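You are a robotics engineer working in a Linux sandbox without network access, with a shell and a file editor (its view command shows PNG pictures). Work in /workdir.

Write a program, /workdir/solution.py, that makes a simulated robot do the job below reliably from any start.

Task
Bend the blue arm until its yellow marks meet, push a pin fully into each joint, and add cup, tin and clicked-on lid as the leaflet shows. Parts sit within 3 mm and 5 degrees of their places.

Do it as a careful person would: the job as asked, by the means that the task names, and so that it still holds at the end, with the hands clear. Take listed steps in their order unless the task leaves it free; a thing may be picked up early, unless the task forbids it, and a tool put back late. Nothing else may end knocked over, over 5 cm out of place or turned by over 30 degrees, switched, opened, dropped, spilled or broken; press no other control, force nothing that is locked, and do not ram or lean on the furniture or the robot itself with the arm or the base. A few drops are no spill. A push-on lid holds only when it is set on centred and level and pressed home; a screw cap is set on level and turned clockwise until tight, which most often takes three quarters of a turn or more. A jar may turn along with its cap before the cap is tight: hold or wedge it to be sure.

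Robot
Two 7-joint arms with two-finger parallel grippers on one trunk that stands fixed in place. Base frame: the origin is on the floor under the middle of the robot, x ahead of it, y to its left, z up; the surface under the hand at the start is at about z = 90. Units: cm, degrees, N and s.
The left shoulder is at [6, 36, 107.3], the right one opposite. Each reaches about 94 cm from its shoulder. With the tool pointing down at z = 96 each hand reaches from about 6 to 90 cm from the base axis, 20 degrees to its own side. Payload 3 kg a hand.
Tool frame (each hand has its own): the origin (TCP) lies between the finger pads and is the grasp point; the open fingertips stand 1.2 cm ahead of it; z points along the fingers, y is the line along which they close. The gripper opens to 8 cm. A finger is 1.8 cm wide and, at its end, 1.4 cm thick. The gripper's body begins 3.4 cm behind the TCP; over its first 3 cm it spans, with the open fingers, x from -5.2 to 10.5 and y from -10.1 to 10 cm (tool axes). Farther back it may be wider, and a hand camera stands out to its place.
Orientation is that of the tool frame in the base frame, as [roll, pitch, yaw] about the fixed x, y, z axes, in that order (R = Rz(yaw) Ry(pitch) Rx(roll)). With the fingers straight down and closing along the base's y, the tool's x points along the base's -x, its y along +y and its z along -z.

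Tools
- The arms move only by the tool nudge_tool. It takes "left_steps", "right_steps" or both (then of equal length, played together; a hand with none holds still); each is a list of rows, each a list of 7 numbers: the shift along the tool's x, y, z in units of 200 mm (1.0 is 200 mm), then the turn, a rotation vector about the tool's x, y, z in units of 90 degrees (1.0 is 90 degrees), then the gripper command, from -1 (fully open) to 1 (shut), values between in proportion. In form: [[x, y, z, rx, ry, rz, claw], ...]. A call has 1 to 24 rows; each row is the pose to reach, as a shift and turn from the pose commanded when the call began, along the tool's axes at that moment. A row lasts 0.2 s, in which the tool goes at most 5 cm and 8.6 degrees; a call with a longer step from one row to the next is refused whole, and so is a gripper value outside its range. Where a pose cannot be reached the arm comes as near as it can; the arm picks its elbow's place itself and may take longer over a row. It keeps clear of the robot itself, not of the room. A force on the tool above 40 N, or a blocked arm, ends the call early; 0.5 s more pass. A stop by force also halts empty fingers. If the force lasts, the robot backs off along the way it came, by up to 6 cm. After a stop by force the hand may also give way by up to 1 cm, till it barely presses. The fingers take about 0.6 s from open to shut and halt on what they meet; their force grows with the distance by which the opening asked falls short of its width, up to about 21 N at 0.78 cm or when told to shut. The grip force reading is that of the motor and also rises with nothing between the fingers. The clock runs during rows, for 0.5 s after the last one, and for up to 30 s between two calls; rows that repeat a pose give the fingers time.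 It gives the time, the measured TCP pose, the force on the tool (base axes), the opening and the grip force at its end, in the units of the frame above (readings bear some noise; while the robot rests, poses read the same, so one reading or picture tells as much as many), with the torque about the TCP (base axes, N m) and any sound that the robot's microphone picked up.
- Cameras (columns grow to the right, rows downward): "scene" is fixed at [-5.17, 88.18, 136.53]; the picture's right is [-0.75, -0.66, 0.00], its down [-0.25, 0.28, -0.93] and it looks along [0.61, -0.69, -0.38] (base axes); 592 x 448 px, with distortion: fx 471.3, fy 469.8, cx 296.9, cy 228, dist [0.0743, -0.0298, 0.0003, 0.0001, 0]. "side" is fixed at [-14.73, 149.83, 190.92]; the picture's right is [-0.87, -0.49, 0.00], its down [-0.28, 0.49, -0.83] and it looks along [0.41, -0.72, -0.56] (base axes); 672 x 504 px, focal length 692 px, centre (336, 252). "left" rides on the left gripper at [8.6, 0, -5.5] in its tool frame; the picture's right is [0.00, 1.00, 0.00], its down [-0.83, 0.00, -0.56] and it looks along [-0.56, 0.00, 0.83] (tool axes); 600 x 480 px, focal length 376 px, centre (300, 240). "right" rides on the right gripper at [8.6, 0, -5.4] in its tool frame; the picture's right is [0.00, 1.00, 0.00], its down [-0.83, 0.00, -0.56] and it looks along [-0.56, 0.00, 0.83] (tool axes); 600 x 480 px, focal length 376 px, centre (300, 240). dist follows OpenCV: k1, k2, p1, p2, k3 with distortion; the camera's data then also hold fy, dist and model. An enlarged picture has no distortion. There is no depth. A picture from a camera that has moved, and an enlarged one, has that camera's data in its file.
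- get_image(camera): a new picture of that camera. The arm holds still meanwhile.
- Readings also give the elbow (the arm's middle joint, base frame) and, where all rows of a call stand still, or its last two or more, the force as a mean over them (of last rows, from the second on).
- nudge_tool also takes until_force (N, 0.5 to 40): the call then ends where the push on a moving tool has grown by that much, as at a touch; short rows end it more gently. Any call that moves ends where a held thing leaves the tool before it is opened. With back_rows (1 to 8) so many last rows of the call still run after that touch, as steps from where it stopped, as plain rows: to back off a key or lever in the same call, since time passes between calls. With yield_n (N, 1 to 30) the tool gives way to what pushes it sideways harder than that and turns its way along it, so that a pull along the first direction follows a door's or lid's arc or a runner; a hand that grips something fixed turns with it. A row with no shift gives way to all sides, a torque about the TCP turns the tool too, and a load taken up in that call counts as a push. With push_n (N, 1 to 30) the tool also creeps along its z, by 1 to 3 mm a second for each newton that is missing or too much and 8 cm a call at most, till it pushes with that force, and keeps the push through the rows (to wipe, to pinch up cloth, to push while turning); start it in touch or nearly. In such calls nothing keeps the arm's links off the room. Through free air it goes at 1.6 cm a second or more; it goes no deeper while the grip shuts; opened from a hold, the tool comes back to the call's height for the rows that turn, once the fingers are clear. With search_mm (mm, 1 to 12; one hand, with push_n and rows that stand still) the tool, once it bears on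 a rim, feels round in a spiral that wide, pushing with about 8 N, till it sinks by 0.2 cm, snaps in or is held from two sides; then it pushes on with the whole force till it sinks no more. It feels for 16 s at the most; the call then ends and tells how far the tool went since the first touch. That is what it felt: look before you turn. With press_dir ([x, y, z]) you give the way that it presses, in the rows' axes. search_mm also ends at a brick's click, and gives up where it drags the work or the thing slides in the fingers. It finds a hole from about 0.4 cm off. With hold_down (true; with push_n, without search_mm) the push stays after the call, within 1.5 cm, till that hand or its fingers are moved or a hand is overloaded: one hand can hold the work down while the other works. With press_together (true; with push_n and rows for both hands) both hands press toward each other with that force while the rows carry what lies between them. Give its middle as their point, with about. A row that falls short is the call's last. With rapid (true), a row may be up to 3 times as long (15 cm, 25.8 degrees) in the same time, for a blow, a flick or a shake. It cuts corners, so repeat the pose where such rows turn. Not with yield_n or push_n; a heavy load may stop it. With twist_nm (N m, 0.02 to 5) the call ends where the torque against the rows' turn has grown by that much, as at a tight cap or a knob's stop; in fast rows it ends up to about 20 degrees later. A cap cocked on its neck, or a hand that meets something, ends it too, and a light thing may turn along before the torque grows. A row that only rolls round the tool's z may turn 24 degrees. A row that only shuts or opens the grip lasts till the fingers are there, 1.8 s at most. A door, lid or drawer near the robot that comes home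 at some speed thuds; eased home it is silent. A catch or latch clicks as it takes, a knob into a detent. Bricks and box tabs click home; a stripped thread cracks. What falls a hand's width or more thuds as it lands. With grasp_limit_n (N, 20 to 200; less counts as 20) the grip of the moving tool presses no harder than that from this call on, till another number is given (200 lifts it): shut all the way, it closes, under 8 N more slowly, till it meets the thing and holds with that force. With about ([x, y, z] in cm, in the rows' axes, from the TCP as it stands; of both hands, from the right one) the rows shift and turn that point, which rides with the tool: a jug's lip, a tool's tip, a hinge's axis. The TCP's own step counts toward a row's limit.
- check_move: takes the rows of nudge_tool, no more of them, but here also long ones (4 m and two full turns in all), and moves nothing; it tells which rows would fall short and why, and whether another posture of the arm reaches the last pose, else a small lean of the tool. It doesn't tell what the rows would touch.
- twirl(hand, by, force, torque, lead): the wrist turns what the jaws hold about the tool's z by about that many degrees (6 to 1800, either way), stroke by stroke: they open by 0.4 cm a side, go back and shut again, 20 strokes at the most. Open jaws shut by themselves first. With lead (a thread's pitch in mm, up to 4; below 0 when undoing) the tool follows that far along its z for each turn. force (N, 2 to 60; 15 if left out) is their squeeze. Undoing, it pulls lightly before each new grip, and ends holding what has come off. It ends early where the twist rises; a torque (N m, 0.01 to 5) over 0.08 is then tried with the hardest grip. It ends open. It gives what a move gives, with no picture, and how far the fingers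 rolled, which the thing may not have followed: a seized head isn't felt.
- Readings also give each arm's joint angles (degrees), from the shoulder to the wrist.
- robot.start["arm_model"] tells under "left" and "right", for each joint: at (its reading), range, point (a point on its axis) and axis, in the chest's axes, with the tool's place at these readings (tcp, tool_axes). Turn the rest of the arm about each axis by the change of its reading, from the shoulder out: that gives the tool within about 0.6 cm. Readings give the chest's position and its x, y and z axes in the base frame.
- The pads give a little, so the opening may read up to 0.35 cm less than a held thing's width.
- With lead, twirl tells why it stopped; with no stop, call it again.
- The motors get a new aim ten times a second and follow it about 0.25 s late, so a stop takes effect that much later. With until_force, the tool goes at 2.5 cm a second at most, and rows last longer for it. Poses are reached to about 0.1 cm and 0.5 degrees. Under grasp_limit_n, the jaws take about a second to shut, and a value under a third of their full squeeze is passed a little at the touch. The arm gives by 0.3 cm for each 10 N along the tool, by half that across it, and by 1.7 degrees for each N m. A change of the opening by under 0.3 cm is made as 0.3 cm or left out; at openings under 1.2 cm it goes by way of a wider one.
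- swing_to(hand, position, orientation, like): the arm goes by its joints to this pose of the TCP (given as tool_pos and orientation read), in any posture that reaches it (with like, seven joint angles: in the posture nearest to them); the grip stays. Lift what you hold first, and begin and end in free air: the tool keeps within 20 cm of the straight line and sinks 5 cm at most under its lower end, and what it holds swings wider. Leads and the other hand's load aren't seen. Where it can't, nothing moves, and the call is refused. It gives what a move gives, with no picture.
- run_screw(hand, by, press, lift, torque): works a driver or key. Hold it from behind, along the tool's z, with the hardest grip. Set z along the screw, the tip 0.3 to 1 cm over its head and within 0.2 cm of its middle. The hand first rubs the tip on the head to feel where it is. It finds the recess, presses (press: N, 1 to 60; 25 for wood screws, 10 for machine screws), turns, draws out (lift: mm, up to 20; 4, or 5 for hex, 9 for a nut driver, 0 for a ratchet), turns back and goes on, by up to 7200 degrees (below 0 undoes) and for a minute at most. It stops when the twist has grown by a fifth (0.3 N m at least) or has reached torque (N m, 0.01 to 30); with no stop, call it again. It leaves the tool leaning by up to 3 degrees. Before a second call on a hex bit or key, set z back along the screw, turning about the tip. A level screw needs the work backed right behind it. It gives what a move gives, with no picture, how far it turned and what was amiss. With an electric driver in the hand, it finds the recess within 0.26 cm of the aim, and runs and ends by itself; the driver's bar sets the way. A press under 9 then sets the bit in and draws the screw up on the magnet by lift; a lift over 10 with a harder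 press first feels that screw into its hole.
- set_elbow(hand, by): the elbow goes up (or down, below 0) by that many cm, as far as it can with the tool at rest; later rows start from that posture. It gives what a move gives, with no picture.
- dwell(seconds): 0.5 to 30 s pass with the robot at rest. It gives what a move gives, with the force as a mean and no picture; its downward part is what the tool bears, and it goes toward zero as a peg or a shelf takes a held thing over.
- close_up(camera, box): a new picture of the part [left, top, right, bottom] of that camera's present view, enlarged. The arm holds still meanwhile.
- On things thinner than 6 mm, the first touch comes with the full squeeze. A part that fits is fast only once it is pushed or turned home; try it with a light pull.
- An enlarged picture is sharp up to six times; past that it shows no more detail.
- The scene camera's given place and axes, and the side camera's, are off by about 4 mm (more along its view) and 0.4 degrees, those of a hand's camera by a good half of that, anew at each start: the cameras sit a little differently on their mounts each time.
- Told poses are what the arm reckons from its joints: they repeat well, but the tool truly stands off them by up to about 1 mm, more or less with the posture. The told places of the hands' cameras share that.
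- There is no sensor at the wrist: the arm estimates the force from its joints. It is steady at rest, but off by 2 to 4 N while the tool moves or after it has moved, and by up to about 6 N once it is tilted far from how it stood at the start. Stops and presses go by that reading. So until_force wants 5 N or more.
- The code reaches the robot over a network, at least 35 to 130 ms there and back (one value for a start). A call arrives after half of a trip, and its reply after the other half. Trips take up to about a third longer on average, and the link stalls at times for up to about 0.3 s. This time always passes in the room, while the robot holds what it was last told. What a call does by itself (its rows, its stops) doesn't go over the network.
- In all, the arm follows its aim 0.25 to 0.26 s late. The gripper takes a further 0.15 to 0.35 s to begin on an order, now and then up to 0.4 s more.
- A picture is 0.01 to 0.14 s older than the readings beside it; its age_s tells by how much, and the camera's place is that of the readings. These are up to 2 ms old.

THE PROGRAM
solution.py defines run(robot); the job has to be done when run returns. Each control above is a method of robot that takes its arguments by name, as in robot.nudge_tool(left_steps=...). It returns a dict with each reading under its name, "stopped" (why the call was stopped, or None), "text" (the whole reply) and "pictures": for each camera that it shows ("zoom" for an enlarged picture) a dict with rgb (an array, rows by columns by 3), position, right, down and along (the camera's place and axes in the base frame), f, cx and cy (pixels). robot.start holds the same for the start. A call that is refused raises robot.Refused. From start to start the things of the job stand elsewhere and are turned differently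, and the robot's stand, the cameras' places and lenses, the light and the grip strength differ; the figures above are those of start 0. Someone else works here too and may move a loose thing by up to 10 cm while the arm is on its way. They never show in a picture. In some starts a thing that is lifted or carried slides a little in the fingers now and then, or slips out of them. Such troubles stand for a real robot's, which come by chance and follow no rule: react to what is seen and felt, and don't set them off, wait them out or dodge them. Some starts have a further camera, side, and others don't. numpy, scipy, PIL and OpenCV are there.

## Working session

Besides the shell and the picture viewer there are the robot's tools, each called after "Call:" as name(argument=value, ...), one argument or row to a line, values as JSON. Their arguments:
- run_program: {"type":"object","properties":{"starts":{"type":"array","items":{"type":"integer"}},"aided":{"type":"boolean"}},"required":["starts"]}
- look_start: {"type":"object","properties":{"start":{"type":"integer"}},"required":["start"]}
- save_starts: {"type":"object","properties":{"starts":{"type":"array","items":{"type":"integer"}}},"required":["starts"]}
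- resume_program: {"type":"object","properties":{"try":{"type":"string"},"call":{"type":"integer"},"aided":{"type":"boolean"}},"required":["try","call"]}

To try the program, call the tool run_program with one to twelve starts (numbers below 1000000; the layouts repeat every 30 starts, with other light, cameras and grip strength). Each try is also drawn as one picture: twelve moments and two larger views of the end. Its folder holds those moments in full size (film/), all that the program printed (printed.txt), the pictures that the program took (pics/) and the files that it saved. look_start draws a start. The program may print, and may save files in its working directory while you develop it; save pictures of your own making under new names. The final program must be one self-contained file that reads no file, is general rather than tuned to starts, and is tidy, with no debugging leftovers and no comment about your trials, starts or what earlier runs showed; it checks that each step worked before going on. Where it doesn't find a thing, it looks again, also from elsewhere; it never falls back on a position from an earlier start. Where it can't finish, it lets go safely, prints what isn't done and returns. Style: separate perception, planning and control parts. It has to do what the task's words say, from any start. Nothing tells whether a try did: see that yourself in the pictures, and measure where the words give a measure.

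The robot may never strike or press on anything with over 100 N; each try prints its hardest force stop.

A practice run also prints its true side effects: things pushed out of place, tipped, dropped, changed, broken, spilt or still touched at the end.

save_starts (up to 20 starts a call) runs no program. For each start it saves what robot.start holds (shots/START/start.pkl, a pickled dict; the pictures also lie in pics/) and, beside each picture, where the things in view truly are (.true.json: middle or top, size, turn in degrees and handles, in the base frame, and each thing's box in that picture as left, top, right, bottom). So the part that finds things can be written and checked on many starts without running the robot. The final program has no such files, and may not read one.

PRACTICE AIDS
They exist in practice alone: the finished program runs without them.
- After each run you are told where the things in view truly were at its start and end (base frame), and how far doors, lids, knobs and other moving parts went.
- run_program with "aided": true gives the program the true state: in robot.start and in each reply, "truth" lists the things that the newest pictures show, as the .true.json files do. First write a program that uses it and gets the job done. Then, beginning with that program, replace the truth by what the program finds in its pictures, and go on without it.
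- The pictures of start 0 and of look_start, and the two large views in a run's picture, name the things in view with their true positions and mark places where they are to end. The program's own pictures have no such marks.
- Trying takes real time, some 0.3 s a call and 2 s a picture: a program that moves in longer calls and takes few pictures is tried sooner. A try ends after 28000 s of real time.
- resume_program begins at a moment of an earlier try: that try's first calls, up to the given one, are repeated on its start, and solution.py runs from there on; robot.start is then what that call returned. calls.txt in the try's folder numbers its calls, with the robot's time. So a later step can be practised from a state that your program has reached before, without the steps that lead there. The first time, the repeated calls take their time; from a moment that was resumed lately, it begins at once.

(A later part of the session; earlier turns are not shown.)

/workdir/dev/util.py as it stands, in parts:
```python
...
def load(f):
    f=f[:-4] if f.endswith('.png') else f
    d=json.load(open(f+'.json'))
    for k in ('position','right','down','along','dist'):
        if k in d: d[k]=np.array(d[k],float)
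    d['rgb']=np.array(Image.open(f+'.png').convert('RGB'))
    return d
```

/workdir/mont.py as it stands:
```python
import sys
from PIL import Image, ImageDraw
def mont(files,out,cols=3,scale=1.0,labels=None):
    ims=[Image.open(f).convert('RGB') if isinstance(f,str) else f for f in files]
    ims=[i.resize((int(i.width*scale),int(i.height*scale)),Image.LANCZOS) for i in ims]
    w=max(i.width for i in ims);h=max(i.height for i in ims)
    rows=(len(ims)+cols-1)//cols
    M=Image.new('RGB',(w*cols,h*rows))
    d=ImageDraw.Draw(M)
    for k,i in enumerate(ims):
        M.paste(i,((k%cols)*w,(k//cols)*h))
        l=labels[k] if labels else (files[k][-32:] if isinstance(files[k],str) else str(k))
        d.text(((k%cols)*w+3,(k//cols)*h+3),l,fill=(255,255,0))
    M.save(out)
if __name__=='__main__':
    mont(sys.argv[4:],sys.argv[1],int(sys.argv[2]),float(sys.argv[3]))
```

```bash
cd /workdir; cat src/b_shapes.py src/d_parts.py
```

```text
# --------------------------------------------------------------------------
# Shapes of the parts and of the robot's hand
# --------------------------------------------------------------------------

BLUE = (-0.5, -0.5, 1.0)
NOT_BLUE = (0.5, 0.5, -1.0)
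HOLE = (0.0, 0.0, -1.0)
DARK = (-0.33, -0.33, -0.33)
LIGHT = (0.33, 0.33, 0.33)
METAL = (0.0, 0.0, 0.0)
RED = (1.0, -0.5, -0.5)
ORANGE = (1.0, 0.0, -1.0)

# The blue arm, drawn with its marks together. Its frame stands on the table under the turret's
# axis, x runs along the three level joints, and the arm reaches toward -y.
JOINTS = ("turret", "shoulder", "elbow", "wrist")
# How far a pinned level joint gives under a load.
PLAY = 3.9
JOINT_RANGES = ((-45, 60), (-30, 45), (-90, 15), (-45, 75))
PLATE = (-9.0, 8.5, -17.5, 9.0)
PLATE_TOP, BASE_TOP, TURRET_TOP = 0.75, 3.8, 5.0
SHOULDER = vec(0, 10.5)
ELBOW = 17 * polar(110)
WRIST = 14 * polar(235)
FRONT = (-2.15, -0.38)
BACK = (-0.13, 1.9)
WRIST_RING = vec(-1.25, -6.7, 0.58)
CUP_RING = vec(-5.8, -13.5, 1.35)
# For each joint: the link that has the mouth of its pin's hole, the mouth, and the way in.
HOLES = (
    (1, np.append(5.52 * polar(121.9), TURRET_TOP), -Z),
    (2, np.append(FRONT[0], 1.9 * polar(80)), X),
    (2, np.append(FRONT[0], ELBOW + 1.9 * polar(70)), X),
    (4, np.append(FRONT[0], 1.9 * polar(90)), X),
)


def blue_arm_links():
    """Solids and decals of base, turret, upper arm, forearm and wrist, each in its own frame."""
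    def face_mark(degrees, inner, outer, centre, x):
        return Decal(at_x(dash(degrees, inner, outer, 0.36, centre), x), -X, NOT_BLUE)

    def top_mark(inner, outer, z):
        return Decal(at_z(dash(195, inner, outer, 0.36), z), Z, NOT_BLUE)

    def cap(centre):
        return Decal(at_x(circle(0.86, centre, 20), FRONT[0] - 0.09), -X, NOT_BLUE)

    def hole(joint):
        _, mouth, way = HOLES[joint]
        return Decal(Pose(mouth, axes_along(way))(at_z(circle(0.33, n=12), 0)), -way, HOLE)

    def motor(centre):
        return slab_x(circle(2.3, centre, 16), BACK[1], 3.5)

    origin, r = vec(0, 0), 1.25
    plate = [(x, y, r) for x in (PLATE[0] + r, PLATE[1] - r) for y in (PLATE[2] + r, PLATE[3] - r)]
    c, s = polar(235)
    cover = rectangle(4.15, 10.3, 3.0, 4.5) @ vec((c, s), (s, -c))
    base = [slab_z(rounded(plate, 16), 0, PLATE_TOP, DARK), drum(PLATE_TOP, BASE_TOP, 7.47, BLUE),
            top_mark(6.67, 7.43, BASE_TOP), drum(PLATE_TOP, CUP_RING[2], 2.42, centre=CUP_RING[:2], n=16)]
    turret = [drum(BASE_TOP, TURRET_TOP, 6.58, BLUE),
              slab_x(rounded([(*SHOULDER, 3.57), (-2.9, TURRET_TOP, 0.1), (2.9, TURRET_TOP, 0.1)]), *BACK, BLUE),
              motor(SHOULDER), top_mark(5.36, 6.56, TURRET_TOP), hole(0),
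              face_mark(10, 2.85, 3.52, SHOULDER, BACK[0])]
    upper = [slab_x(rounded([(0, 0, 2.8), (*ELBOW, 2.56)]), *FRONT, BLUE), cap(origin), cap(ELBOW), hole(1), hole(2),
             face_mark(10, 1.78, 2.62, origin, FRONT[0]), face_mark(125, 1.57, 2.41, ELBOW, FRONT[0])]
    forearm = [slab_x(rounded([(0, 0, 3.28), (*WRIST, 3.18)]), *BACK, BLUE), slab_x(cover, 0.3, 1.6, BLUE),
               motor(origin), motor(WRIST),
               face_mark(125, 2.54, 3.17, origin, BACK[0]), face_mark(40, 2.51, 3.12, WRIST, BACK[0])]
    wrist = [slab_x(rounded([(0, 0, 2.51), (-3.18, 0, 0.99)]), *FRONT, BLUE), cap(origin), hole(3),
             face_mark(40, 1.56, 2.41, origin, FRONT[0]),
             drum(-WRIST_RING[2], WRIST_RING[2], 2.56, METAL, True, WRIST_RING[:2], 24)]
    return base, turret, upper, forearm, wrist


LINKS = blue_arm_links()


def link_poses(values):
    """Frames of the five links for values (x, y, z, yaw, and the four joint angles)."""
    poses = [Pose(values[:3], spin(Z * values[3]))]
    for pivot, axis, angle in zip((vec(0, 0), SHOULDER, ELBOW, WRIST), (Z, X, X, X), values[4:8]):
        poses.append(poses[-1] @ Pose(np.append(0, pivot), spin(axis * angle)))
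    return poses


def with_angle(values, joint, angle):
    values = np.array(values, float)
    values[4 + joint] = angle
    return values


def blue_arm(values, links=5):
    return [(item, pose) for items, pose in zip(LINKS[:links], link_poses(values)) for item in items]


# A pin's frame lies in the middle of its head, with z toward the tip. Tin, lid and cup have
# their frames in the middle of the foot, with z up.
HEAD_RADIUS, HEAD_HALF, SHAFT_RADIUS, PIN_TIP = 0.8, 0.9, 0.3, 4.5
SHAFT = PIN_TIP - HEAD_HALF
TIN_FLANGE, TIN_TOP, LID_FOOT, LID_TOP, CUP_TOP = 4.08, 7.0, 6.2, 3.4, 5.25
PARTS = {
    "pin": [lathe(((-HEAD_HALF, 0.68), (-0.78, HEAD_RADIUS), (0.78, HEAD_RADIUS), (HEAD_HALF, 0.68)), RED, n=24),
            lathe(((HEAD_HALF, SHAFT_RADIUS), (PIN_TIP - 0.3, SHAFT_RADIUS), (PIN_TIP, 0.15)), METAL, n=12)],
    "tin": [lathe(((0, 1.7), (TIN_FLANGE, 2.0)), METAL), drum(TIN_FLANGE, 4.35, 2.35, METAL, n=32),
            drum(4.35, TIN_TOP, 2.0, METAL, n=32), Decal(at_z(circle(1.9, n=32), TIN_TOP), Z, DARK)],
    "lid": [drum(0, 1.22, 2.35, METAL, True, n=32), lathe(((1.22, 2.35), (2.0, 0.88))),
            lathe(((2.0, 0.88), (LID_TOP - 0.12, 0.88), (LID_TOP, 0.76)), METAL, n=24)],
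    "cup": [lathe(((0, 1.78), (CUP_TOP, 2.54)), ORANGE)],
}
# Spheres along each part's axis, as (z, radius), that stand for it while it is carried.
BULK = {"pin": ((-0.3, 0.9), (0.3, 0.9), (1.6, 0.4), (2.4, 0.4), (3.3, 0.4), (4.2, 0.4)),
        "tin": ((1.4, 2.0), (4.2, 2.4), (5.6, 2.2)), "lid": ((1.0, 2.4), (2.6, 1.1)),
        "cup": ((1.5, 2.2), (4.0, 2.7))}

HOLDER = box(-8.5, 8.5, -2.5, 2.5, 0, 4, DARK)
# The leaflet's frame lies in the middle of its lower edge, with x leading behind it.
LEAFLET_WIDTH, LEAFLET_RISE = 42.0, vec(13.5, 0, 26.5)
LEAFLET = Solid([at_z(rectangle(-1, 20, -23, 23), 0), at_z(rectangle(12.5, 15.5, -23, 23), 27)])


def frame_on(place, axis):
    """A frame for a round thing, with x up where the thing lies."""
    return Pose(place, axes(axis, X if abs(axis[2]) > 0.75 else Z))


class Thing:
    """A part, and the view in which it was last seen. One that fills a slot rides on a link of the blue arm."""

    def __init__(self, kind, pose, view=None):
        self.kind, self.pose, self.view = kind, pose, view
        self.slot = self.link = self.seat = None
        self.sure = True

    def placed(self, pose=None):
        return [(item, pose or self.pose) for item in PARTS[self.kind]]

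    def solids(self, pose):
        return [(item, pose) for item in PARTS[self.kind] if isinstance(item, Solid)]

    def skin(self):
        return corners_of(self.placed())[::5]

    def bulk(self):
        return np.array([(*self.pose(Z * z), radius) for z, radius in BULK[self.kind]])

    @property
    def middle(self):
        return self.bulk()[:, :3].mean(0)


class Scene:
    """What is known of the things on the table."""

    def __init__(self):
        self.arm = None
        self.things = []
        self.furniture = {}

    def loose(self, kind):
        return [thing for thing in self.things if thing.kind == kind and thing.link is None]

    def riders(self):
        return [thing for thing in self.things if thing.link is not None]

    def filler(self, slot):
        return next((thing for thing in self.things if thing.slot == slot), None)

    def attach(self, thing, pose, slot, link):
        thing.pose, thing.slot, thing.link = pose, slot, link
        thing.seat = link_poses(self.arm)[link].inverse() @ pose

    def lose(self, thing):
        thing.slot, thing.link, thing.sure = None, None, False

    def set_arm(self, values):
        self.arm = np.array(values, float)
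        for thing in self.riders():
            thing.pose = link_poses(self.arm)[thing.link] @ thing.seat

    def floor_at(self, spot):
        """The height of the table, or of the blue arm's plate, under a spot."""
        x, y, _ = link_poses(self.arm)[0].inverse()(spot)
        return TABLE + PLATE_TOP * (PLATE[0] < x < PLATE[1] and PLATE[2] < y < PLATE[3])

    def assembly(self, arm, links=5, without=()):
        """The first links of the blue arm with the parts that ride on them, for given values."""
        frames = link_poses(arm)
        return blue_arm(arm, links) + [part for thing in self.riders() if thing.link < links and thing not in without
                                       for part in thing.placed(frames[thing.link] @ thing.seat)]

    def solids(self, without=(), arm=None, links=5):
        """All placed solids but those of some things, with the blue arm as it is or as given."""
        placed = self.assembly(self.arm if arm is None else arm, links, without) + list(self.furniture.values())
        placed += [part for thing in self.things if thing.link is None and thing not in without
                   for part in thing.placed()]
        return [(item, pose) for item, pose in placed if isinstance(item, Solid)]


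# Where a hand's camera is meant to sit in the tool's frame.
CAMERA = Pose((8.6, 0, -5.45), axes(vec(-0.563, 0, 0.826), Y))


# A finger's pad in the tool's x and z: the centre and radius of its rounded corners, and where it begins.
PAD_CORNER, PAD_ROUND, PAD_BACK, PAD_THICKNESS = vec(0.41, 0, 0.73), 0.47, -0.55, 1.42


def fingertip(way):
    """The point of the shut fingers that leads when they move along a direction in the tool's frame."""
    return PAD_CORNER * (np.sign(way[0].round(3)), 0, 1) + PAD_ROUND * unit(way * (1, 0, 1))


def finger_solids(gap, margin=0.0):
    """The two fingers in the tool's frame."""
    x, _, z = PAD_CORNER
    pad = rounded([(side * u, v, radius + margin) for side in (1, -1)
                   for u, v, radius in ((x, z, PAD_ROUND), (x + PAD_ROUND - 0.02, PAD_BACK + 0.02, 0.02))], 24)
    solids = []
    for sign in (1, -1):
        def section(half, inner, outer, z):
            span = sorted((sign * (gap / 2 + inner - margin), sign * (gap / 2 + outer + margin)))
            return at_z(rectangle(-half - margin, half + margin, *span), z)
        solids += [Solid([np.insert(pad, 1, sign * (gap / 2 + y), 1) for y in (-margin / 3, PAD_THICKNESS + margin)], METAL),
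                   Solid([section(1.0, 0.8, 1.6, PAD_BACK + 0.1), section(1.1, 1.0, 2.8, -2.4)]),
                   Solid([section(1.1, 1.0, 2.8, -2.4), section(1.1, 1.0, 2.8, -3.6)])]
    return solids


# --------------------------------------------------------------------------
# Perception: finding the loose parts
# --------------------------------------------------------------------------

# How each part can come to rest: the rise of its axis, and the height of its frame.
RESTS = {"pin": ((0, HEAD_RADIUS), (90, HEAD_HALF)), "cup": ((90, 0), (8, 1.76), (-90, CUP_TOP)),
         "tin": ((90, 0), (9, 1.68), (-90, TIN_TOP), (-7, 2.85)), "lid": ((90, 0), (-35, 2.62), (-90, 3.3))}
# The point on each part's axis that catches the eye, and how far from it the eye may be caught.
EYE_CATCHER = {"pin": (0.0, 0.6), "cup": (2.8, 2.0), "tin": (4.0, 3.0), "lid": (1.5, 2.0)}
GRAIN = 0.15


def log_slopes(view, blur):
    """How the logarithms of the colours change along rows and columns, per blur pixels."""
    logs = cv2.GaussianBlur(np.log(view.rgb + 8.0), (0, 0), 0.9 * blur)
    return [cv2.Sobel(logs, cv2.CV_32F, *order, scale=blur / 8) for order in ((1, 0), (0, 1))]


def eye_catchers(view, kind, others):
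    """Pixels at which a part of some kind may be, the likeliest first."""
    scale = view.f * max(0.5, -view.camera.z[2]) / (view.camera.p[2] - TABLE)
    free = ~view.mask([part for part in others if part[0] is not LINKS[0][0]])
    reddish, yellowish = tinted(view.rgb, (1, -1, 0)), tinted(view.rgb, (0, 1, -1))
    if kind == "pin":
        cue = cv2.GaussianBlur(np.float32(free & (reddish > 0.65) & (yellowish < 0.4)), (0, 0), 0.5 * scale) / 0.3
    elif kind == "cup":
        cue = cv2.GaussianBlur(np.float32(free & (reddish > 0.25) & (yellowish > 0.5)), (0, 0), 1.8 * scale) / 0.2
    else:
        u, v = (np.tanh(slope.mean(2) / 0.08) * free for slope in log_slopes(view, max(1.0, GRAIN * scale)))
        uu, uv, vv = (cv2.GaussianBlur(product, (0, 0), 1.6 * scale) for product in (u * u, u * v, v * v))
        cue = ((uu + vv) / 2 - np.hypot((uu - vv) / 2, uv)) / 0.025
    rows, columns = np.nonzero((cue > 1) & (cue >= cv2.dilate(cue, np.ones((round(1.5 * scale),) * 2))) & free)
    pixels = np.column_stack([columns, rows])[np.argsort(-cue[rows, columns])]
    spots = view.on_level(pixels, TABLE + 1)
    return pixels[(spots[:, 0] > AREA_X[0]) & (spots[:, 0] < AREA_X[1]) & (np.abs(spots[:, 1]) < AREA_Y[1])][:8]


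def matching_poses(view, kind, pixel, rests, scene, others):
    """Resting poses of a part near a pixel, the one whose outline lies best on the picture's edges first."""
    along, reach = EYE_CATCHER[kind]
    floor = scene.floor_at(view.on_level(pixel, TABLE + 1.5))
    grain = max(1.0, GRAIN * view.f / ((view.on_level(pixel, floor + 1) - view.camera.p) @ view.camera.z))
    slopes = log_slopes(view, grain)
    steps = np.arange(-round(reach / GRAIN), round(reach / GRAIN) + 1) * grain
    shifts = np.array(list(itertools.product(steps, steps)))
    found = []
    for rise, height in rests:
        for turn in range(0, 360, 12) if abs(rise) < 90 else (0,):
            axis = heading(turn) * polar(rise)[0] + Z * polar(rise)[1]

            def pose_at(spot):
                return frame_on(view.on_level(spot, floor + height + along * axis[2]) - along * axis, axis)

            edges = Edges(view, Thing(kind, pose_at(pixel)).placed(), others, 0.5)
            if len(edges.pixels) > 8:
                across = sum(view.sample(edges.pixels + shifts[:, None], slope) * edges.normals[:, i:i + 1]
                             for i, slope in enumerate(slopes))
                strength = np.where(edges.tints.any(1), -(across * edges.tints).sum(2), np.abs(across.mean(2)))
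                scores = np.tanh(strength / 0.1).sum(1) / (len(edges.pixels) + 8)
                found.append((scores.max(), pose_at(pixel + shifts[scores.argmax()])))
    return [pose for _, pose in sorted(found, key=lambda match: -match[0])]


def distinct(poses):
    """Those of the poses whose axes differ well from all before them."""
    kept = []
    for pose in poses:
        if all(angle_between(pose.z, other.z) > 30 for other in kept):
            kept.append(pose)
    return kept


def fit_part(kind, guess, views, others, spread, frame=np.eye(3), reaches=(0.5, 0.25, 0.12), spacing=0.3):
    """A part's pose near a guess, and the fit. spread holds the shifts and turns to expect in a frame."""
    pivot = guess(Z * EYE_CATCHER[kind][0])

    def pose_of(values):
        turn = spin(frame @ values[3:])
        return Pose(pivot + frame @ values[:3] + turn @ (guess.p - pivot), turn @ guess.R)

    fit = fit_edges(views, lambda values: Thing(kind, pose_of(values)).placed(), np.zeros(6),
                    np.diag(np.square(spread)), reaches, others=others, spacing=spacing, tolerance=0.07)
    return pose_of(fit.values), fit


def settled(kind, pose, scene):
    """The resting pose that is nearest to a pose. A part may lean where it lies on something."""
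    rise = 90 - angle_between(pose.z, Z)
    rest, height = min(RESTS[kind], key=lambda rest: abs(rest[0] - rise))
    axis = pose.z if 5 < abs(rest - rise) < 20 else heading(azimuth(pose.z)) * polar(rest)[0] + Z * polar(rest)[1]
    return frame_on(np.append(pose.p[:2], scene.floor_at(pose.p) + height), axis)


def fit_resting(kind, guess, views, scene, others):
    spread = (0.6, 0.6, 0.02) + ((0.2, 0.2, 0.2) if abs(guess.z[2]) > 0.95 else (1.5, 1.5, 15))
    pose, fit = fit_part(kind, settled(kind, guess, scene), views, others, spread)
    return settled(kind, pose, scene), fit
```

```bash
cd /workdir; cat src/c_edges.py
```

```text
# --------------------------------------------------------------------------
# Perception: pictures, and fitting shapes to the edges in them
# --------------------------------------------------------------------------


class View:
    """A picture of a hand's camera, with the tool's pose and the fingers' opening."""

    def __init__(self, picture, hand, tool, gap):
        self.hand, self.tool, self.gap = hand, tool, gap
        self.rgb = picture["rgb"].astype(np.float32)
        self.f = float(picture["f"])
        self.centre = vec(picture["cx"] - 0.5, picture["cy"] - 0.5)
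        self.size = vec(self.rgb.shape[1], self.rgb.shape[0])
        told = np.column_stack([picture["right"], picture["down"], picture["along"]])
        self.told = Pose(picture["position"], Rotation.from_matrix(told).as_matrix())
        self.camera = self.told

    def project(self, points, camera=None):
        camera = camera or self.camera
        local = (np.asarray(points) - camera.p) @ camera.R
        return self.f * local[..., :2] / np.maximum(local[..., 2:], 0.1) + self.centre

    def rays(self, pixels):
        flat = (np.asarray(pixels, float) - self.centre) / self.f
        return np.concatenate([flat, np.ones(flat.shape[:-1] + (1,))], -1) @ self.camera.R.T

    def on_level(self, pixels, height):
        rays = self.rays(pixels)
        return self.camera.p + rays * (height - self.camera.p[2]) / np.minimum(rays[..., 2:], -1e-3)

    def inside(self, pixels, margin=2):
        return ((pixels > margin) & (pixels < self.size - 1 - margin)).all(-1)

    def sample(self, pixels, image=None):
        """The image at an array of pixels of shape (m, n, 2)."""
        grid = np.ascontiguousarray(pixels, np.float32)
        return cv2.remap(self.rgb if image is None else image, grid, None, cv2.INTER_LINEAR,
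                         borderMode=cv2.BORDER_REPLICATE)

    def fingers(self):
        return [] if self.gap is None else [(solid, self.tool) for solid in finger_solids(self.gap, 0.15)]

    def mask(self, placed):
        """The pixels that the fingers and the placed solids cover."""
        covered = np.zeros(self.rgb.shape[:2], np.uint8)
        for item, pose in self.fingers() + list(placed):
            corners = pose(item.corners)
            if ((corners - self.camera.p) @ self.camera.z).max() > 1:
                outline = cv2.convexHull(np.clip(self.project(corners), -3e4, 3e4).round().astype(np.int32))
                cv2.fillConvexPoly(covered, outline, 1)
        return cv2.dilate(covered, np.ones((3, 3))) > 0

    def at(self, image, points):
        """The image's values at an array of points of shape (m, n, 3); NaN outside the picture."""
        pixels = self.project(points)
        return np.where(self.inside(pixels, 0), self.sample(pixels, image), np.nan)

    def sees(self, points, others=()):
        """Which points lie in the picture and are hidden neither by fingers nor by the others."""
        rays = points - self.camera.p
        depth = first_hit(self.fingers() + list(others), self.camera.p, rays)[0]
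        return self.inside(self.project(points)) & (depth > 1 - 0.2 / np.linalg.norm(rays, axis=1))

    def shows(self, thing, others, share):
        """Whether all of a thing lies in the picture, and that share of it in plain sight."""
        skin = thing.skin()
        return self.inside(self.project(skin)).all() and self.sees(skin, others).mean() > share


def tinted(rgb, tint):
    return np.log(rgb + 8.0) @ np.asarray(tint, np.float32)


def first_hit(placed, eye, rays):
    """For each ray, how far along it the first of the placed solids is, and that one's number."""
    depth = np.full((len(placed) + 1, len(rays)), np.inf)
    for i, (item, pose) in enumerate(placed):
        if isinstance(item, Solid):
            depth[i] = item.hit((eye - pose.p) @ pose.R, rays @ pose.R)
    return depth.min(0), depth.argmin(0)


def corners_of(placed):
    return np.vstack([pose(item.corners) for item, pose in placed])


class Edges:
    """Points on the edges of placed shapes that a view should show, and where it does show them."""

    def __init__(self, view, placed, others=(), spacing=0.4):
        self.view = view
        eye = view.camera.p
        ends, share, owner, first = [], [], [], 0
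        for i, (item, pose) in enumerate(placed):
            if item.tint is not None:
                pairs = item.edges((eye - pose.p) @ pose.R)
                length = np.linalg.norm(item.corners[pairs[:, 0]] - item.corners[pairs[:, 1]], axis=1)
                count = np.ceil(length / (spacing if isinstance(item, Solid) else spacing / 2)).astype(int)
                ends.append(np.repeat(pairs, count, 0) + first)
                share += [(np.arange(c) + 0.5) / c for c in count]
                owner.append(np.full(count.sum(), i))
            first += len(item.corners)
        self.ends, self.owner = np.vstack(ends), np.concatenate(owner)
        self.share = np.concatenate(share + [np.zeros(0)])[:, None]
        corners = corners_of(placed)
        self.pixels = view.project(self.points(corners))
        along = unit(view.project(corners[self.ends[:, 1]]) - view.project(corners[self.ends[:, 0]]))
        normals = np.column_stack([along[:, 1], -along[:, 0]])
        middles = view.project(np.array([pose(item.middle) for item, pose in placed]))[self.owner]
        self.normals = normals * np.sign((normals * (self.pixels - middles)).sum(1))[:, None]
        self.tints = np.array([item.tint or METAL for item, _ in placed], np.float32)[self.owner]
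        self.depth = (self.points(corners) - eye) @ view.camera.z
        self.keep(view.inside(self.pixels, 4) & (self.depth > 3))
        self.keep(view.sees(self.points(corners), list(placed) + list(others)))
        beyond = view.rays(self.pixels + self.normals * (0.08 * view.f / self.depth)[:, None])
        blockers = list(placed) + view.fingers()
        depth, behind = first_hit(blockers, eye, beyond)
        kinds = [item.tint for item, _ in placed] + [None] * len(view.fingers())
        alike = np.array([isinstance(placed[o][0], Solid) and not placed[o][0].creases
                          and kinds[o] == kinds[b] for o, b in zip(self.owner, behind)], bool)
        self.keep(np.isinf(depth) | (~alike & (depth > self.depth - 0.5)))
        self.found = np.zeros(len(self.pixels), bool)
        self.seen = self.pixels

    def keep(self, chosen):
        for name in ("ends", "share", "owner", "pixels", "normals", "tints", "depth"):
            setattr(self, name, getattr(self, name)[chosen])

    def points(self, corners):
        return corners[self.ends[:, 0]] * (1 - self.share) + corners[self.ends[:, 1]] * self.share

    def search(self, reach):
        """Look for each edge up to reach (cm) to either side of where it is expected."""
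        if not len(self.pixels):
            return self
        view = self.view
        span = max(2.5, reach * view.f / np.median(self.depth))
        step = max(0.5, span / 24)
        pad = max(3, round(2.0 * max(1.0, view.f / 800) / step))
        half = math.ceil(span / step) + pad
        offsets = np.arange(-half, half + 1) * step
        grid = self.pixels[:, None] + offsets[:, None] * self.normals[:, None]
        across = (self.normals @ vec((0, 1), (-1, 0)))[:, None]
        colours = sum(view.sample(grid + across * k) for k in (-1.5, -0.5, 0.5, 1.5)) / 4
        logs = np.log(colours + 8.0)
        sums = np.cumsum(np.pad(logs, ((0, 0), (1, 0), (0, 0))), 1)
        k = np.arange(pad, len(offsets) - pad)
        jump = ((sums[:, k] - sums[:, k - pad]) - (sums[:, k + 1 + pad] - sums[:, k + 1])) / pad
        bare = ~self.tints.any(1)
        strength = np.where(bare[:, None], 1.5 * np.abs(jump).mean(2), np.einsum("mkc,mc->mk", jump, self.tints))
        score = np.sqrt(np.maximum(strength, 0)) * np.exp(-0.5 * (offsets[k] / (1.2 * span)) ** 2)
        best = score.argmax(1)
        rows = np.arange(len(best))
        window = colours[rows[:, None], k[best][:, None] + np.arange(-pad, pad + 1)]
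        change = window[:, 0] - window[:, -1]
        slope = np.maximum(-np.einsum("mkc,mc->mk", np.diff(window, axis=1), change), 0) ** 2
        fine = (slope * (np.arange(-pad, pad) + 0.5)).sum(1) / np.maximum(slope.sum(1), 1e-9)
        self.found = (strength[rows, best] > 0.07) & (best > 0) & (best < len(k) - 1)
        self.seen = self.pixels + self.normals * (offsets[k[best]] + fine * step)[:, None]
        return self

    def misfit(self, corners, camera):
        """How far (cm) each edge point lies from the edge that was found for it."""
        off = ((self.view.project(self.points(corners), camera) - self.seen) * self.normals).sum(1)
        return off * self.depth / self.view.f


class Fit:
    """The result of fit_edges: values, their covariance, and the share of edges that agree."""

    def __init__(self, values, covariance, edges, agree):
        self.values, self.covariance, self.edges, self.agree = values, covariance, edges, agree
        self.count = int(sum(a.sum() for a in agree))
        self.quality = self.count / max(1, sum(len(a) for a in agree))

    def by_group(self, sizes):
        """For consecutive groups of so many shapes: how many edge points show, and which share of them agrees."""
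        group = np.repeat(np.arange(len(sizes)), sizes)[np.concatenate([edges.owner for edges in self.edges])]
        shown = np.bincount(group, minlength=len(sizes))
        return shown, np.bincount(group, np.concatenate(self.agree), len(sizes)) / np.maximum(shown, 1)


def fit_edges(views, shape, prior, covariance, reaches, camera=None, others=(), spacing=0.4, tolerance=0.06):
    """Move shape(values) until its edges lie on those in the views.

    camera(values, number) gives a view's camera where that is being estimated too.
    """
    values = np.array(prior, float)
    stiffness = np.linalg.inv(covariance)
    camera = camera or (lambda _, i: views[i].camera)

    def misfits(v):
        corners = corners_of(shape(v))
        return [e.misfit(corners, camera(v, i)) for i, e in enumerate(edges)]

    for reach in reaches:
        for i, view in enumerate(views):
            view.camera = camera(values, i)
        edges = [Edges(view, shape(values), others, spacing).search(reach) for view in views]
        found = np.concatenate([e.found for e in edges])
        noise = np.concatenate([np.maximum(0.025, 0.4 * e.depth / e.view.f)
                                * math.sqrt(max(1.0, len(e.depth) / 30)) for e in edges])
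        start = np.concatenate(misfits(values))
        slopes = np.column_stack([(np.concatenate(misfits(values + 1e-3 * d)) - start) / 1e-3
                                  for d in np.eye(len(values))])
        change = np.zeros(len(values))
        for scale in (1.0, 0.5, 0.3, 0.2, 0.2):
            off = start + slopes @ change
            weight = found / noise ** 2 / (1 + (off / max(0.04, scale * reach)) ** 2) ** 2
            normal = slopes.T @ (weight[:, None] * slopes) + stiffness
            change = -np.linalg.solve(normal, slopes.T @ (weight * start) + stiffness @ (values - prior))
        values = values + change
    for i, view in enumerate(views):
        view.camera = camera(values, i)
    agree = [e.found & (np.abs(off) < np.maximum(tolerance, 0.9 * e.depth / e.view.f))
             for e, off in zip(edges, misfits(values))]
    return Fit(values, np.linalg.inv(normal), edges, agree)
```

```bash
cd /workdir; grep -h "^pick\|^  held" runs/029_start30/log.txt | cut -c1-160 | head -40; grep -n "close_up\|get_image" runs/029_start30/calls.txt | head -3; head -5 runs/029_start30/calls.txt | cut -c1-200; ls runs/029_start30/pics | head -8
```

```text
pick pin [49.23 -5.82 90.80] right [29 -6 6 139 2 32 -4] 3.03 [-0.97 -0.00 0.26] 1.60 (0 0)
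  held 1.00 61 ([0.05 -0.04 0.75] [-0.97 0.00 0.25]) true ([-1.62 0.04 1.22] -49.00 90 model mid [-1.70 0.00 1.19])
  held 1.00 66 ([0.11 0.01 0.83] [-0.97 0.00 0.25]) true ([-1.55 0.10 1.26] 59.00 0 model mid [-1.70 -0.04 1.19])
  held 1.00 77 ([0.10 -0.03 0.82] [-0.99 -0.00 0.16]) true ([-1.54 -0.04 1.23] 59.00 0 model mid [-1.63 0.01 1.28])
  held 0.98 55 ([0.14 -0.00 0.87] [-0.95 0.00 0.31]) true ([-1.50 0.05 1.44] 64.00 9 model mid [-1.67 -0.03 1.11])
  held 1.00 70 ([0.14 -0.02 0.87] [-0.97 -0.00 0.25]) true ([-1.48 0.01 1.41] 64.00 0 model mid [-1.57 -0.00 1.43])
  held 1.00 49 ([0.16 -0.02 0.90] [-0.93 0.00 0.36]) true ([-1.36 0.03 1.41] 68.00 8 model mid [-1.60 -0.02 1.32])
  held 1.00 58 ([0.16 -0.01 0.90] [-0.95 -0.00 0.32]) true ([-1.36 -0.02 1.52] 68.00 1 model mid [-1.51 -0.01 1.56])
pick pin [49.00 53.92 90.80] left [-36 -10 13 139 3 51 110] 2.45 [-1.00 -0.00 -0.00] 1.60 (0 0)
  held 1.00 80 ([-0.01 0.02 0.62] [-1.00 0.00 -0.01]) true ([-1.90 0.01 0.60] 44.00 90 model mid [-1.80 0.00 0.63])
  held 1.00 80 ([-0.06 0.07 0.55] [-1.00 0.00 -0.01]) true ([-1.88 -0.01 0.65] -90.00 90 model mid [-1.81 0.02 0.60])
  held 0.99 78 ([-0.04 0.04 0.57] [-1.00 -0.00 -0.01]) true ([-1.87 -0.04 0.64] -91.00 90 model mid [-1.86 0.08 0.54])
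pick pin [64.21 45.63 90.80] left [-5 10 -3 114 0 56 -12] 1.25 [-0.00 -1.00 -0.00] 5.40 (0 0)
  held 0.98 127 ([-0.00 1.88 0.78] [0.01 -1.00 0.02]) true ([0.10 -0.10 0.66] 178.00 90 model mid [0.00 0.00 0.63])
  held 1.00 134 ([0.23 1.78 0.65] [0.03 -1.00 0.02]) true ([0.18 -0.07 0.55] -47.00 90 model mid [0.02 0.08 0.82])
  held 0.98 130 ([0.09 1.86 0.71] [0.02 -1.00 0.02]) true ([0.16 -0.09 0.57] -47.00 91 model mid [0.27 -0.02 0.69])
pick pin [34.98 12.94 90.80] right [23 9 38 118 -7 55 -163] 0.88 [-1.00 -0.00 -0.00] 1.60 (0 0)
  held 0.79 66 ([-0.01 0.02 0.62] [-0.99 -0.01 -0.12]) true ([1.58 0.01 0.59] -48.00 90 model mid [-1.80 0.00 0.63])
  held 0.60 54 ([0.00 0.05 0.63] [-1.00 0.00 -0.08]) true ([1.71 0.02 0.60] 94.00 93 model mid [-1.80 0.01 0.41])
  held 0.54 44 ([0.03 0.04 0.67] [-0.99 0.04 -0.14]) true ([1.70 0.04 0.59] 92.00 93 model mid [-1.79 0.05 0.48])
pick pin [63.10 32.88 90.80] left [-39 22 46 103 -14 77 14] 2.74 [0.00 1.00 0.00] 5.40 (45 0)
  held 0.91 122 ([0.07 -1.87 0.84] [0.02 1.00 0.03]) true ([0.15 -0.01 0.77] 7.00 90 model mid [0.15 0.00 0.76])
  held 0.93 122 ([0.06 -1.89 0.83] [0.01 1.00 0.03]) true ([0.26 -0.06 0.82] 2.00 91 model mid [0.10 -0.07 0.89])
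  held 0.89 117 ([0.13 -1.85 0.80] [0.01 1.00 0.03]) true ([0.21 0.03 0.87] 2.00 91 model mid [0.08 -0.09 0.88])
pick pin [35.85 15.75 90.80] left [-8 -28 52 146 -4 69 -56] 1.45 [0.87 0.00 0.50] 1.60 (0 0)
  held 0.99 116 ([-0.10 0.08 0.86] [0.88 0.02 0.47]) true ([1.43 0.10 1.69] -6.00 90 model mid [1.40 0.00 1.66])
  held 1.00 116 ([-0.02 0.05 0.87] [0.88 0.02 0.47]) true ([1.44 0.01 1.77] -91.00 88 model mid [1.49 0.11 1.70])
  held 0.74 87 ([0.07 0.06 0.82] [0.89 0.06 0.46]) true ([1.47 0.02 1.71] -91.00 88 model mid [1.57 0.08 1.71])
pick tin [46.85 -13.72 90.00] right [27 -13 1 135 0 59 -17] 0.43 [-0.00 -0.00 -1.00] 4.00 (225 0)
  held 0.96 398 ([-0.10 -0.01 6.06] [-0.01 -0.00 -1.00]) true ([-0.01 0.00 2.45] -75.00 0 model mid [-0.00 0.00 2.45])
  held 0.91 391 ([-0.03 -0.03 6.02] [-0.01 -0.01 -1.00]) true ([0.07 0.01 2.43] -75.00 2 model mid [-0.12 -0.02 2.56])
  held 0.90 377 ([-0.05 -0.02 6.04] [-0.01 -0.00 -1.00]) true ([0.01 0.01 2.38] -75.00 2 model mid [-0.06 -0.05 2.52])
pick lid [55.62 -18.86 90.00] right [22 -1 -2 126 -0 55 80] 0.36 [-0.00 -0.00 -1.00] 1.76 (120 0)
  held 0.85 157 ([-0.03 -0.01 3.47] [0.03 0.00 -1.00]) true ([0.07 -0.04 1.74] 108.00 0 model mid [0.00 0.00 1.65])
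  held 0.94 177 ([-0.02 -0.01 3.52] [0.03 0.00 -1.00]) true ([0.04 -0.06 1.79] 123.00 4 model mid [0.01 -0.01 1.77])
  held 0.94 179 ([-0.01 0.02 3.60] [0.03 0.00 -1.00]) true ([0.03 -0.08 1.91] 123.00 4 model mid [0.03 -0.01 1.82])
  held 0.88 171 ([0.47 0.01 3.50] [-0.16 -0.01 -0.99]) true ([0.27 -0.02 1.80] 137.00 12 model mid [0.03 0.02 1.90])
  held 0.94 184 ([0.43 0.05 3.52] [-0.15 -0.01 -0.99]) true ([0.25 -0.00 1.84] 137.00 12 model mid [0.20 -0.00 1.82])
6:6 8.6 s get_image
8:8 11.0 s get_image
10:10 13.8 s get_image
1 1.5 s nudge_tool
2 2.6 s nudge_tool
3 4.2 s swing_to
4 6.6 s swing_to
5 8.5 s nudge_tool
000_left.json
000_left.png
000_right.json
000_right.png
000_scene.json
000_scene.png
000_side.json
000_side.png
```

```bash
cd /workdir; python3 - <<'E'
import json,glob
for f in sorted(glob.glob('runs/029_start30/pics/*.json')):
    if 'true' in f: continue
    d=json.load(open(f))
    p=d.get('position')
    if p and abs(p[0]-35)<16 and abs(p[1]-13)<16 and p[2]<115: print(f[-16:],[round(x,1) for x in p], round(d['f']))
E
```

```text
s/109_right.json [49.2, 27.0, 114.4] 376
cs/110_zoom.json [49.2, 27.0, 114.4] 1095
s/123_right.json [48.1, 27.6, 113.8] 376
cs/124_zoom.json [48.1, 27.6, 113.8] 1012
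s/137_right.json [49.0, 27.1, 114.4] 376
cs/138_zoom.json [49.0, 27.1, 114.4] 1094
cs/172_left.json [37.0, 24.2, 105.4] 376
cs/173_zoom.json [37.0, 24.2, 105.4] 885
cs/175_left.json [42.5, 24.1, 105.3] 376
cs/176_zoom.json [42.5, 24.1, 105.3] 889
cs/212_left.json [43.5, 7.1, 100.8] 376
cs/213_zoom.json [43.5, 7.1, 100.8] 812
cs/215_left.json [43.4, 7.1, 95.4] 376
cs/216_zoom.json [43.4, 7.1, 95.4] 797
cs/223_left.json [43.5, 7.1, 100.9] 376
s/230_right.json [40.8, 19.2, 106.9] 376
s/233_right.json [41.5, 18.8, 99.4] 376
s/237_right.json [41.6, 18.8, 106.9] 376
cs/238_zoom.json [41.6, 18.8, 106.9] 898
cs/326_left.json [30.1, 17.5, 107.5] 376
cs/327_zoom.json [30.1, 17.6, 107.5] 802
cs/329_left.json [30.1, 17.6, 102.1] 376
cs/330_zoom.json [30.1, 17.6, 102.1] 806
cs/337_left.json [30.1, 17.6, 107.5] 376
cs/339_left.json [36.3, 20.2, 110.5] 376
cs/342_left.json [36.3, 20.1, 103.0] 376
cs/346_left.json [36.3, 20.2, 110.5] 376
cs/347_zoom.json [36.3, 20.2, 110.5] 636
```

```bash
cd /workdir; P=runs/029_start30/pics; python3 mont.py /tmp/m.png 3 0.7 $P/216_zoom.png $P/223_left.png $P/230_right.png $P/233_right.png $P/238_zoom.png $P/$(ls $P | grep -A12 238_zoom.png | grep zoom.png | sed -n 2p)
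```

```text
(no output)
```

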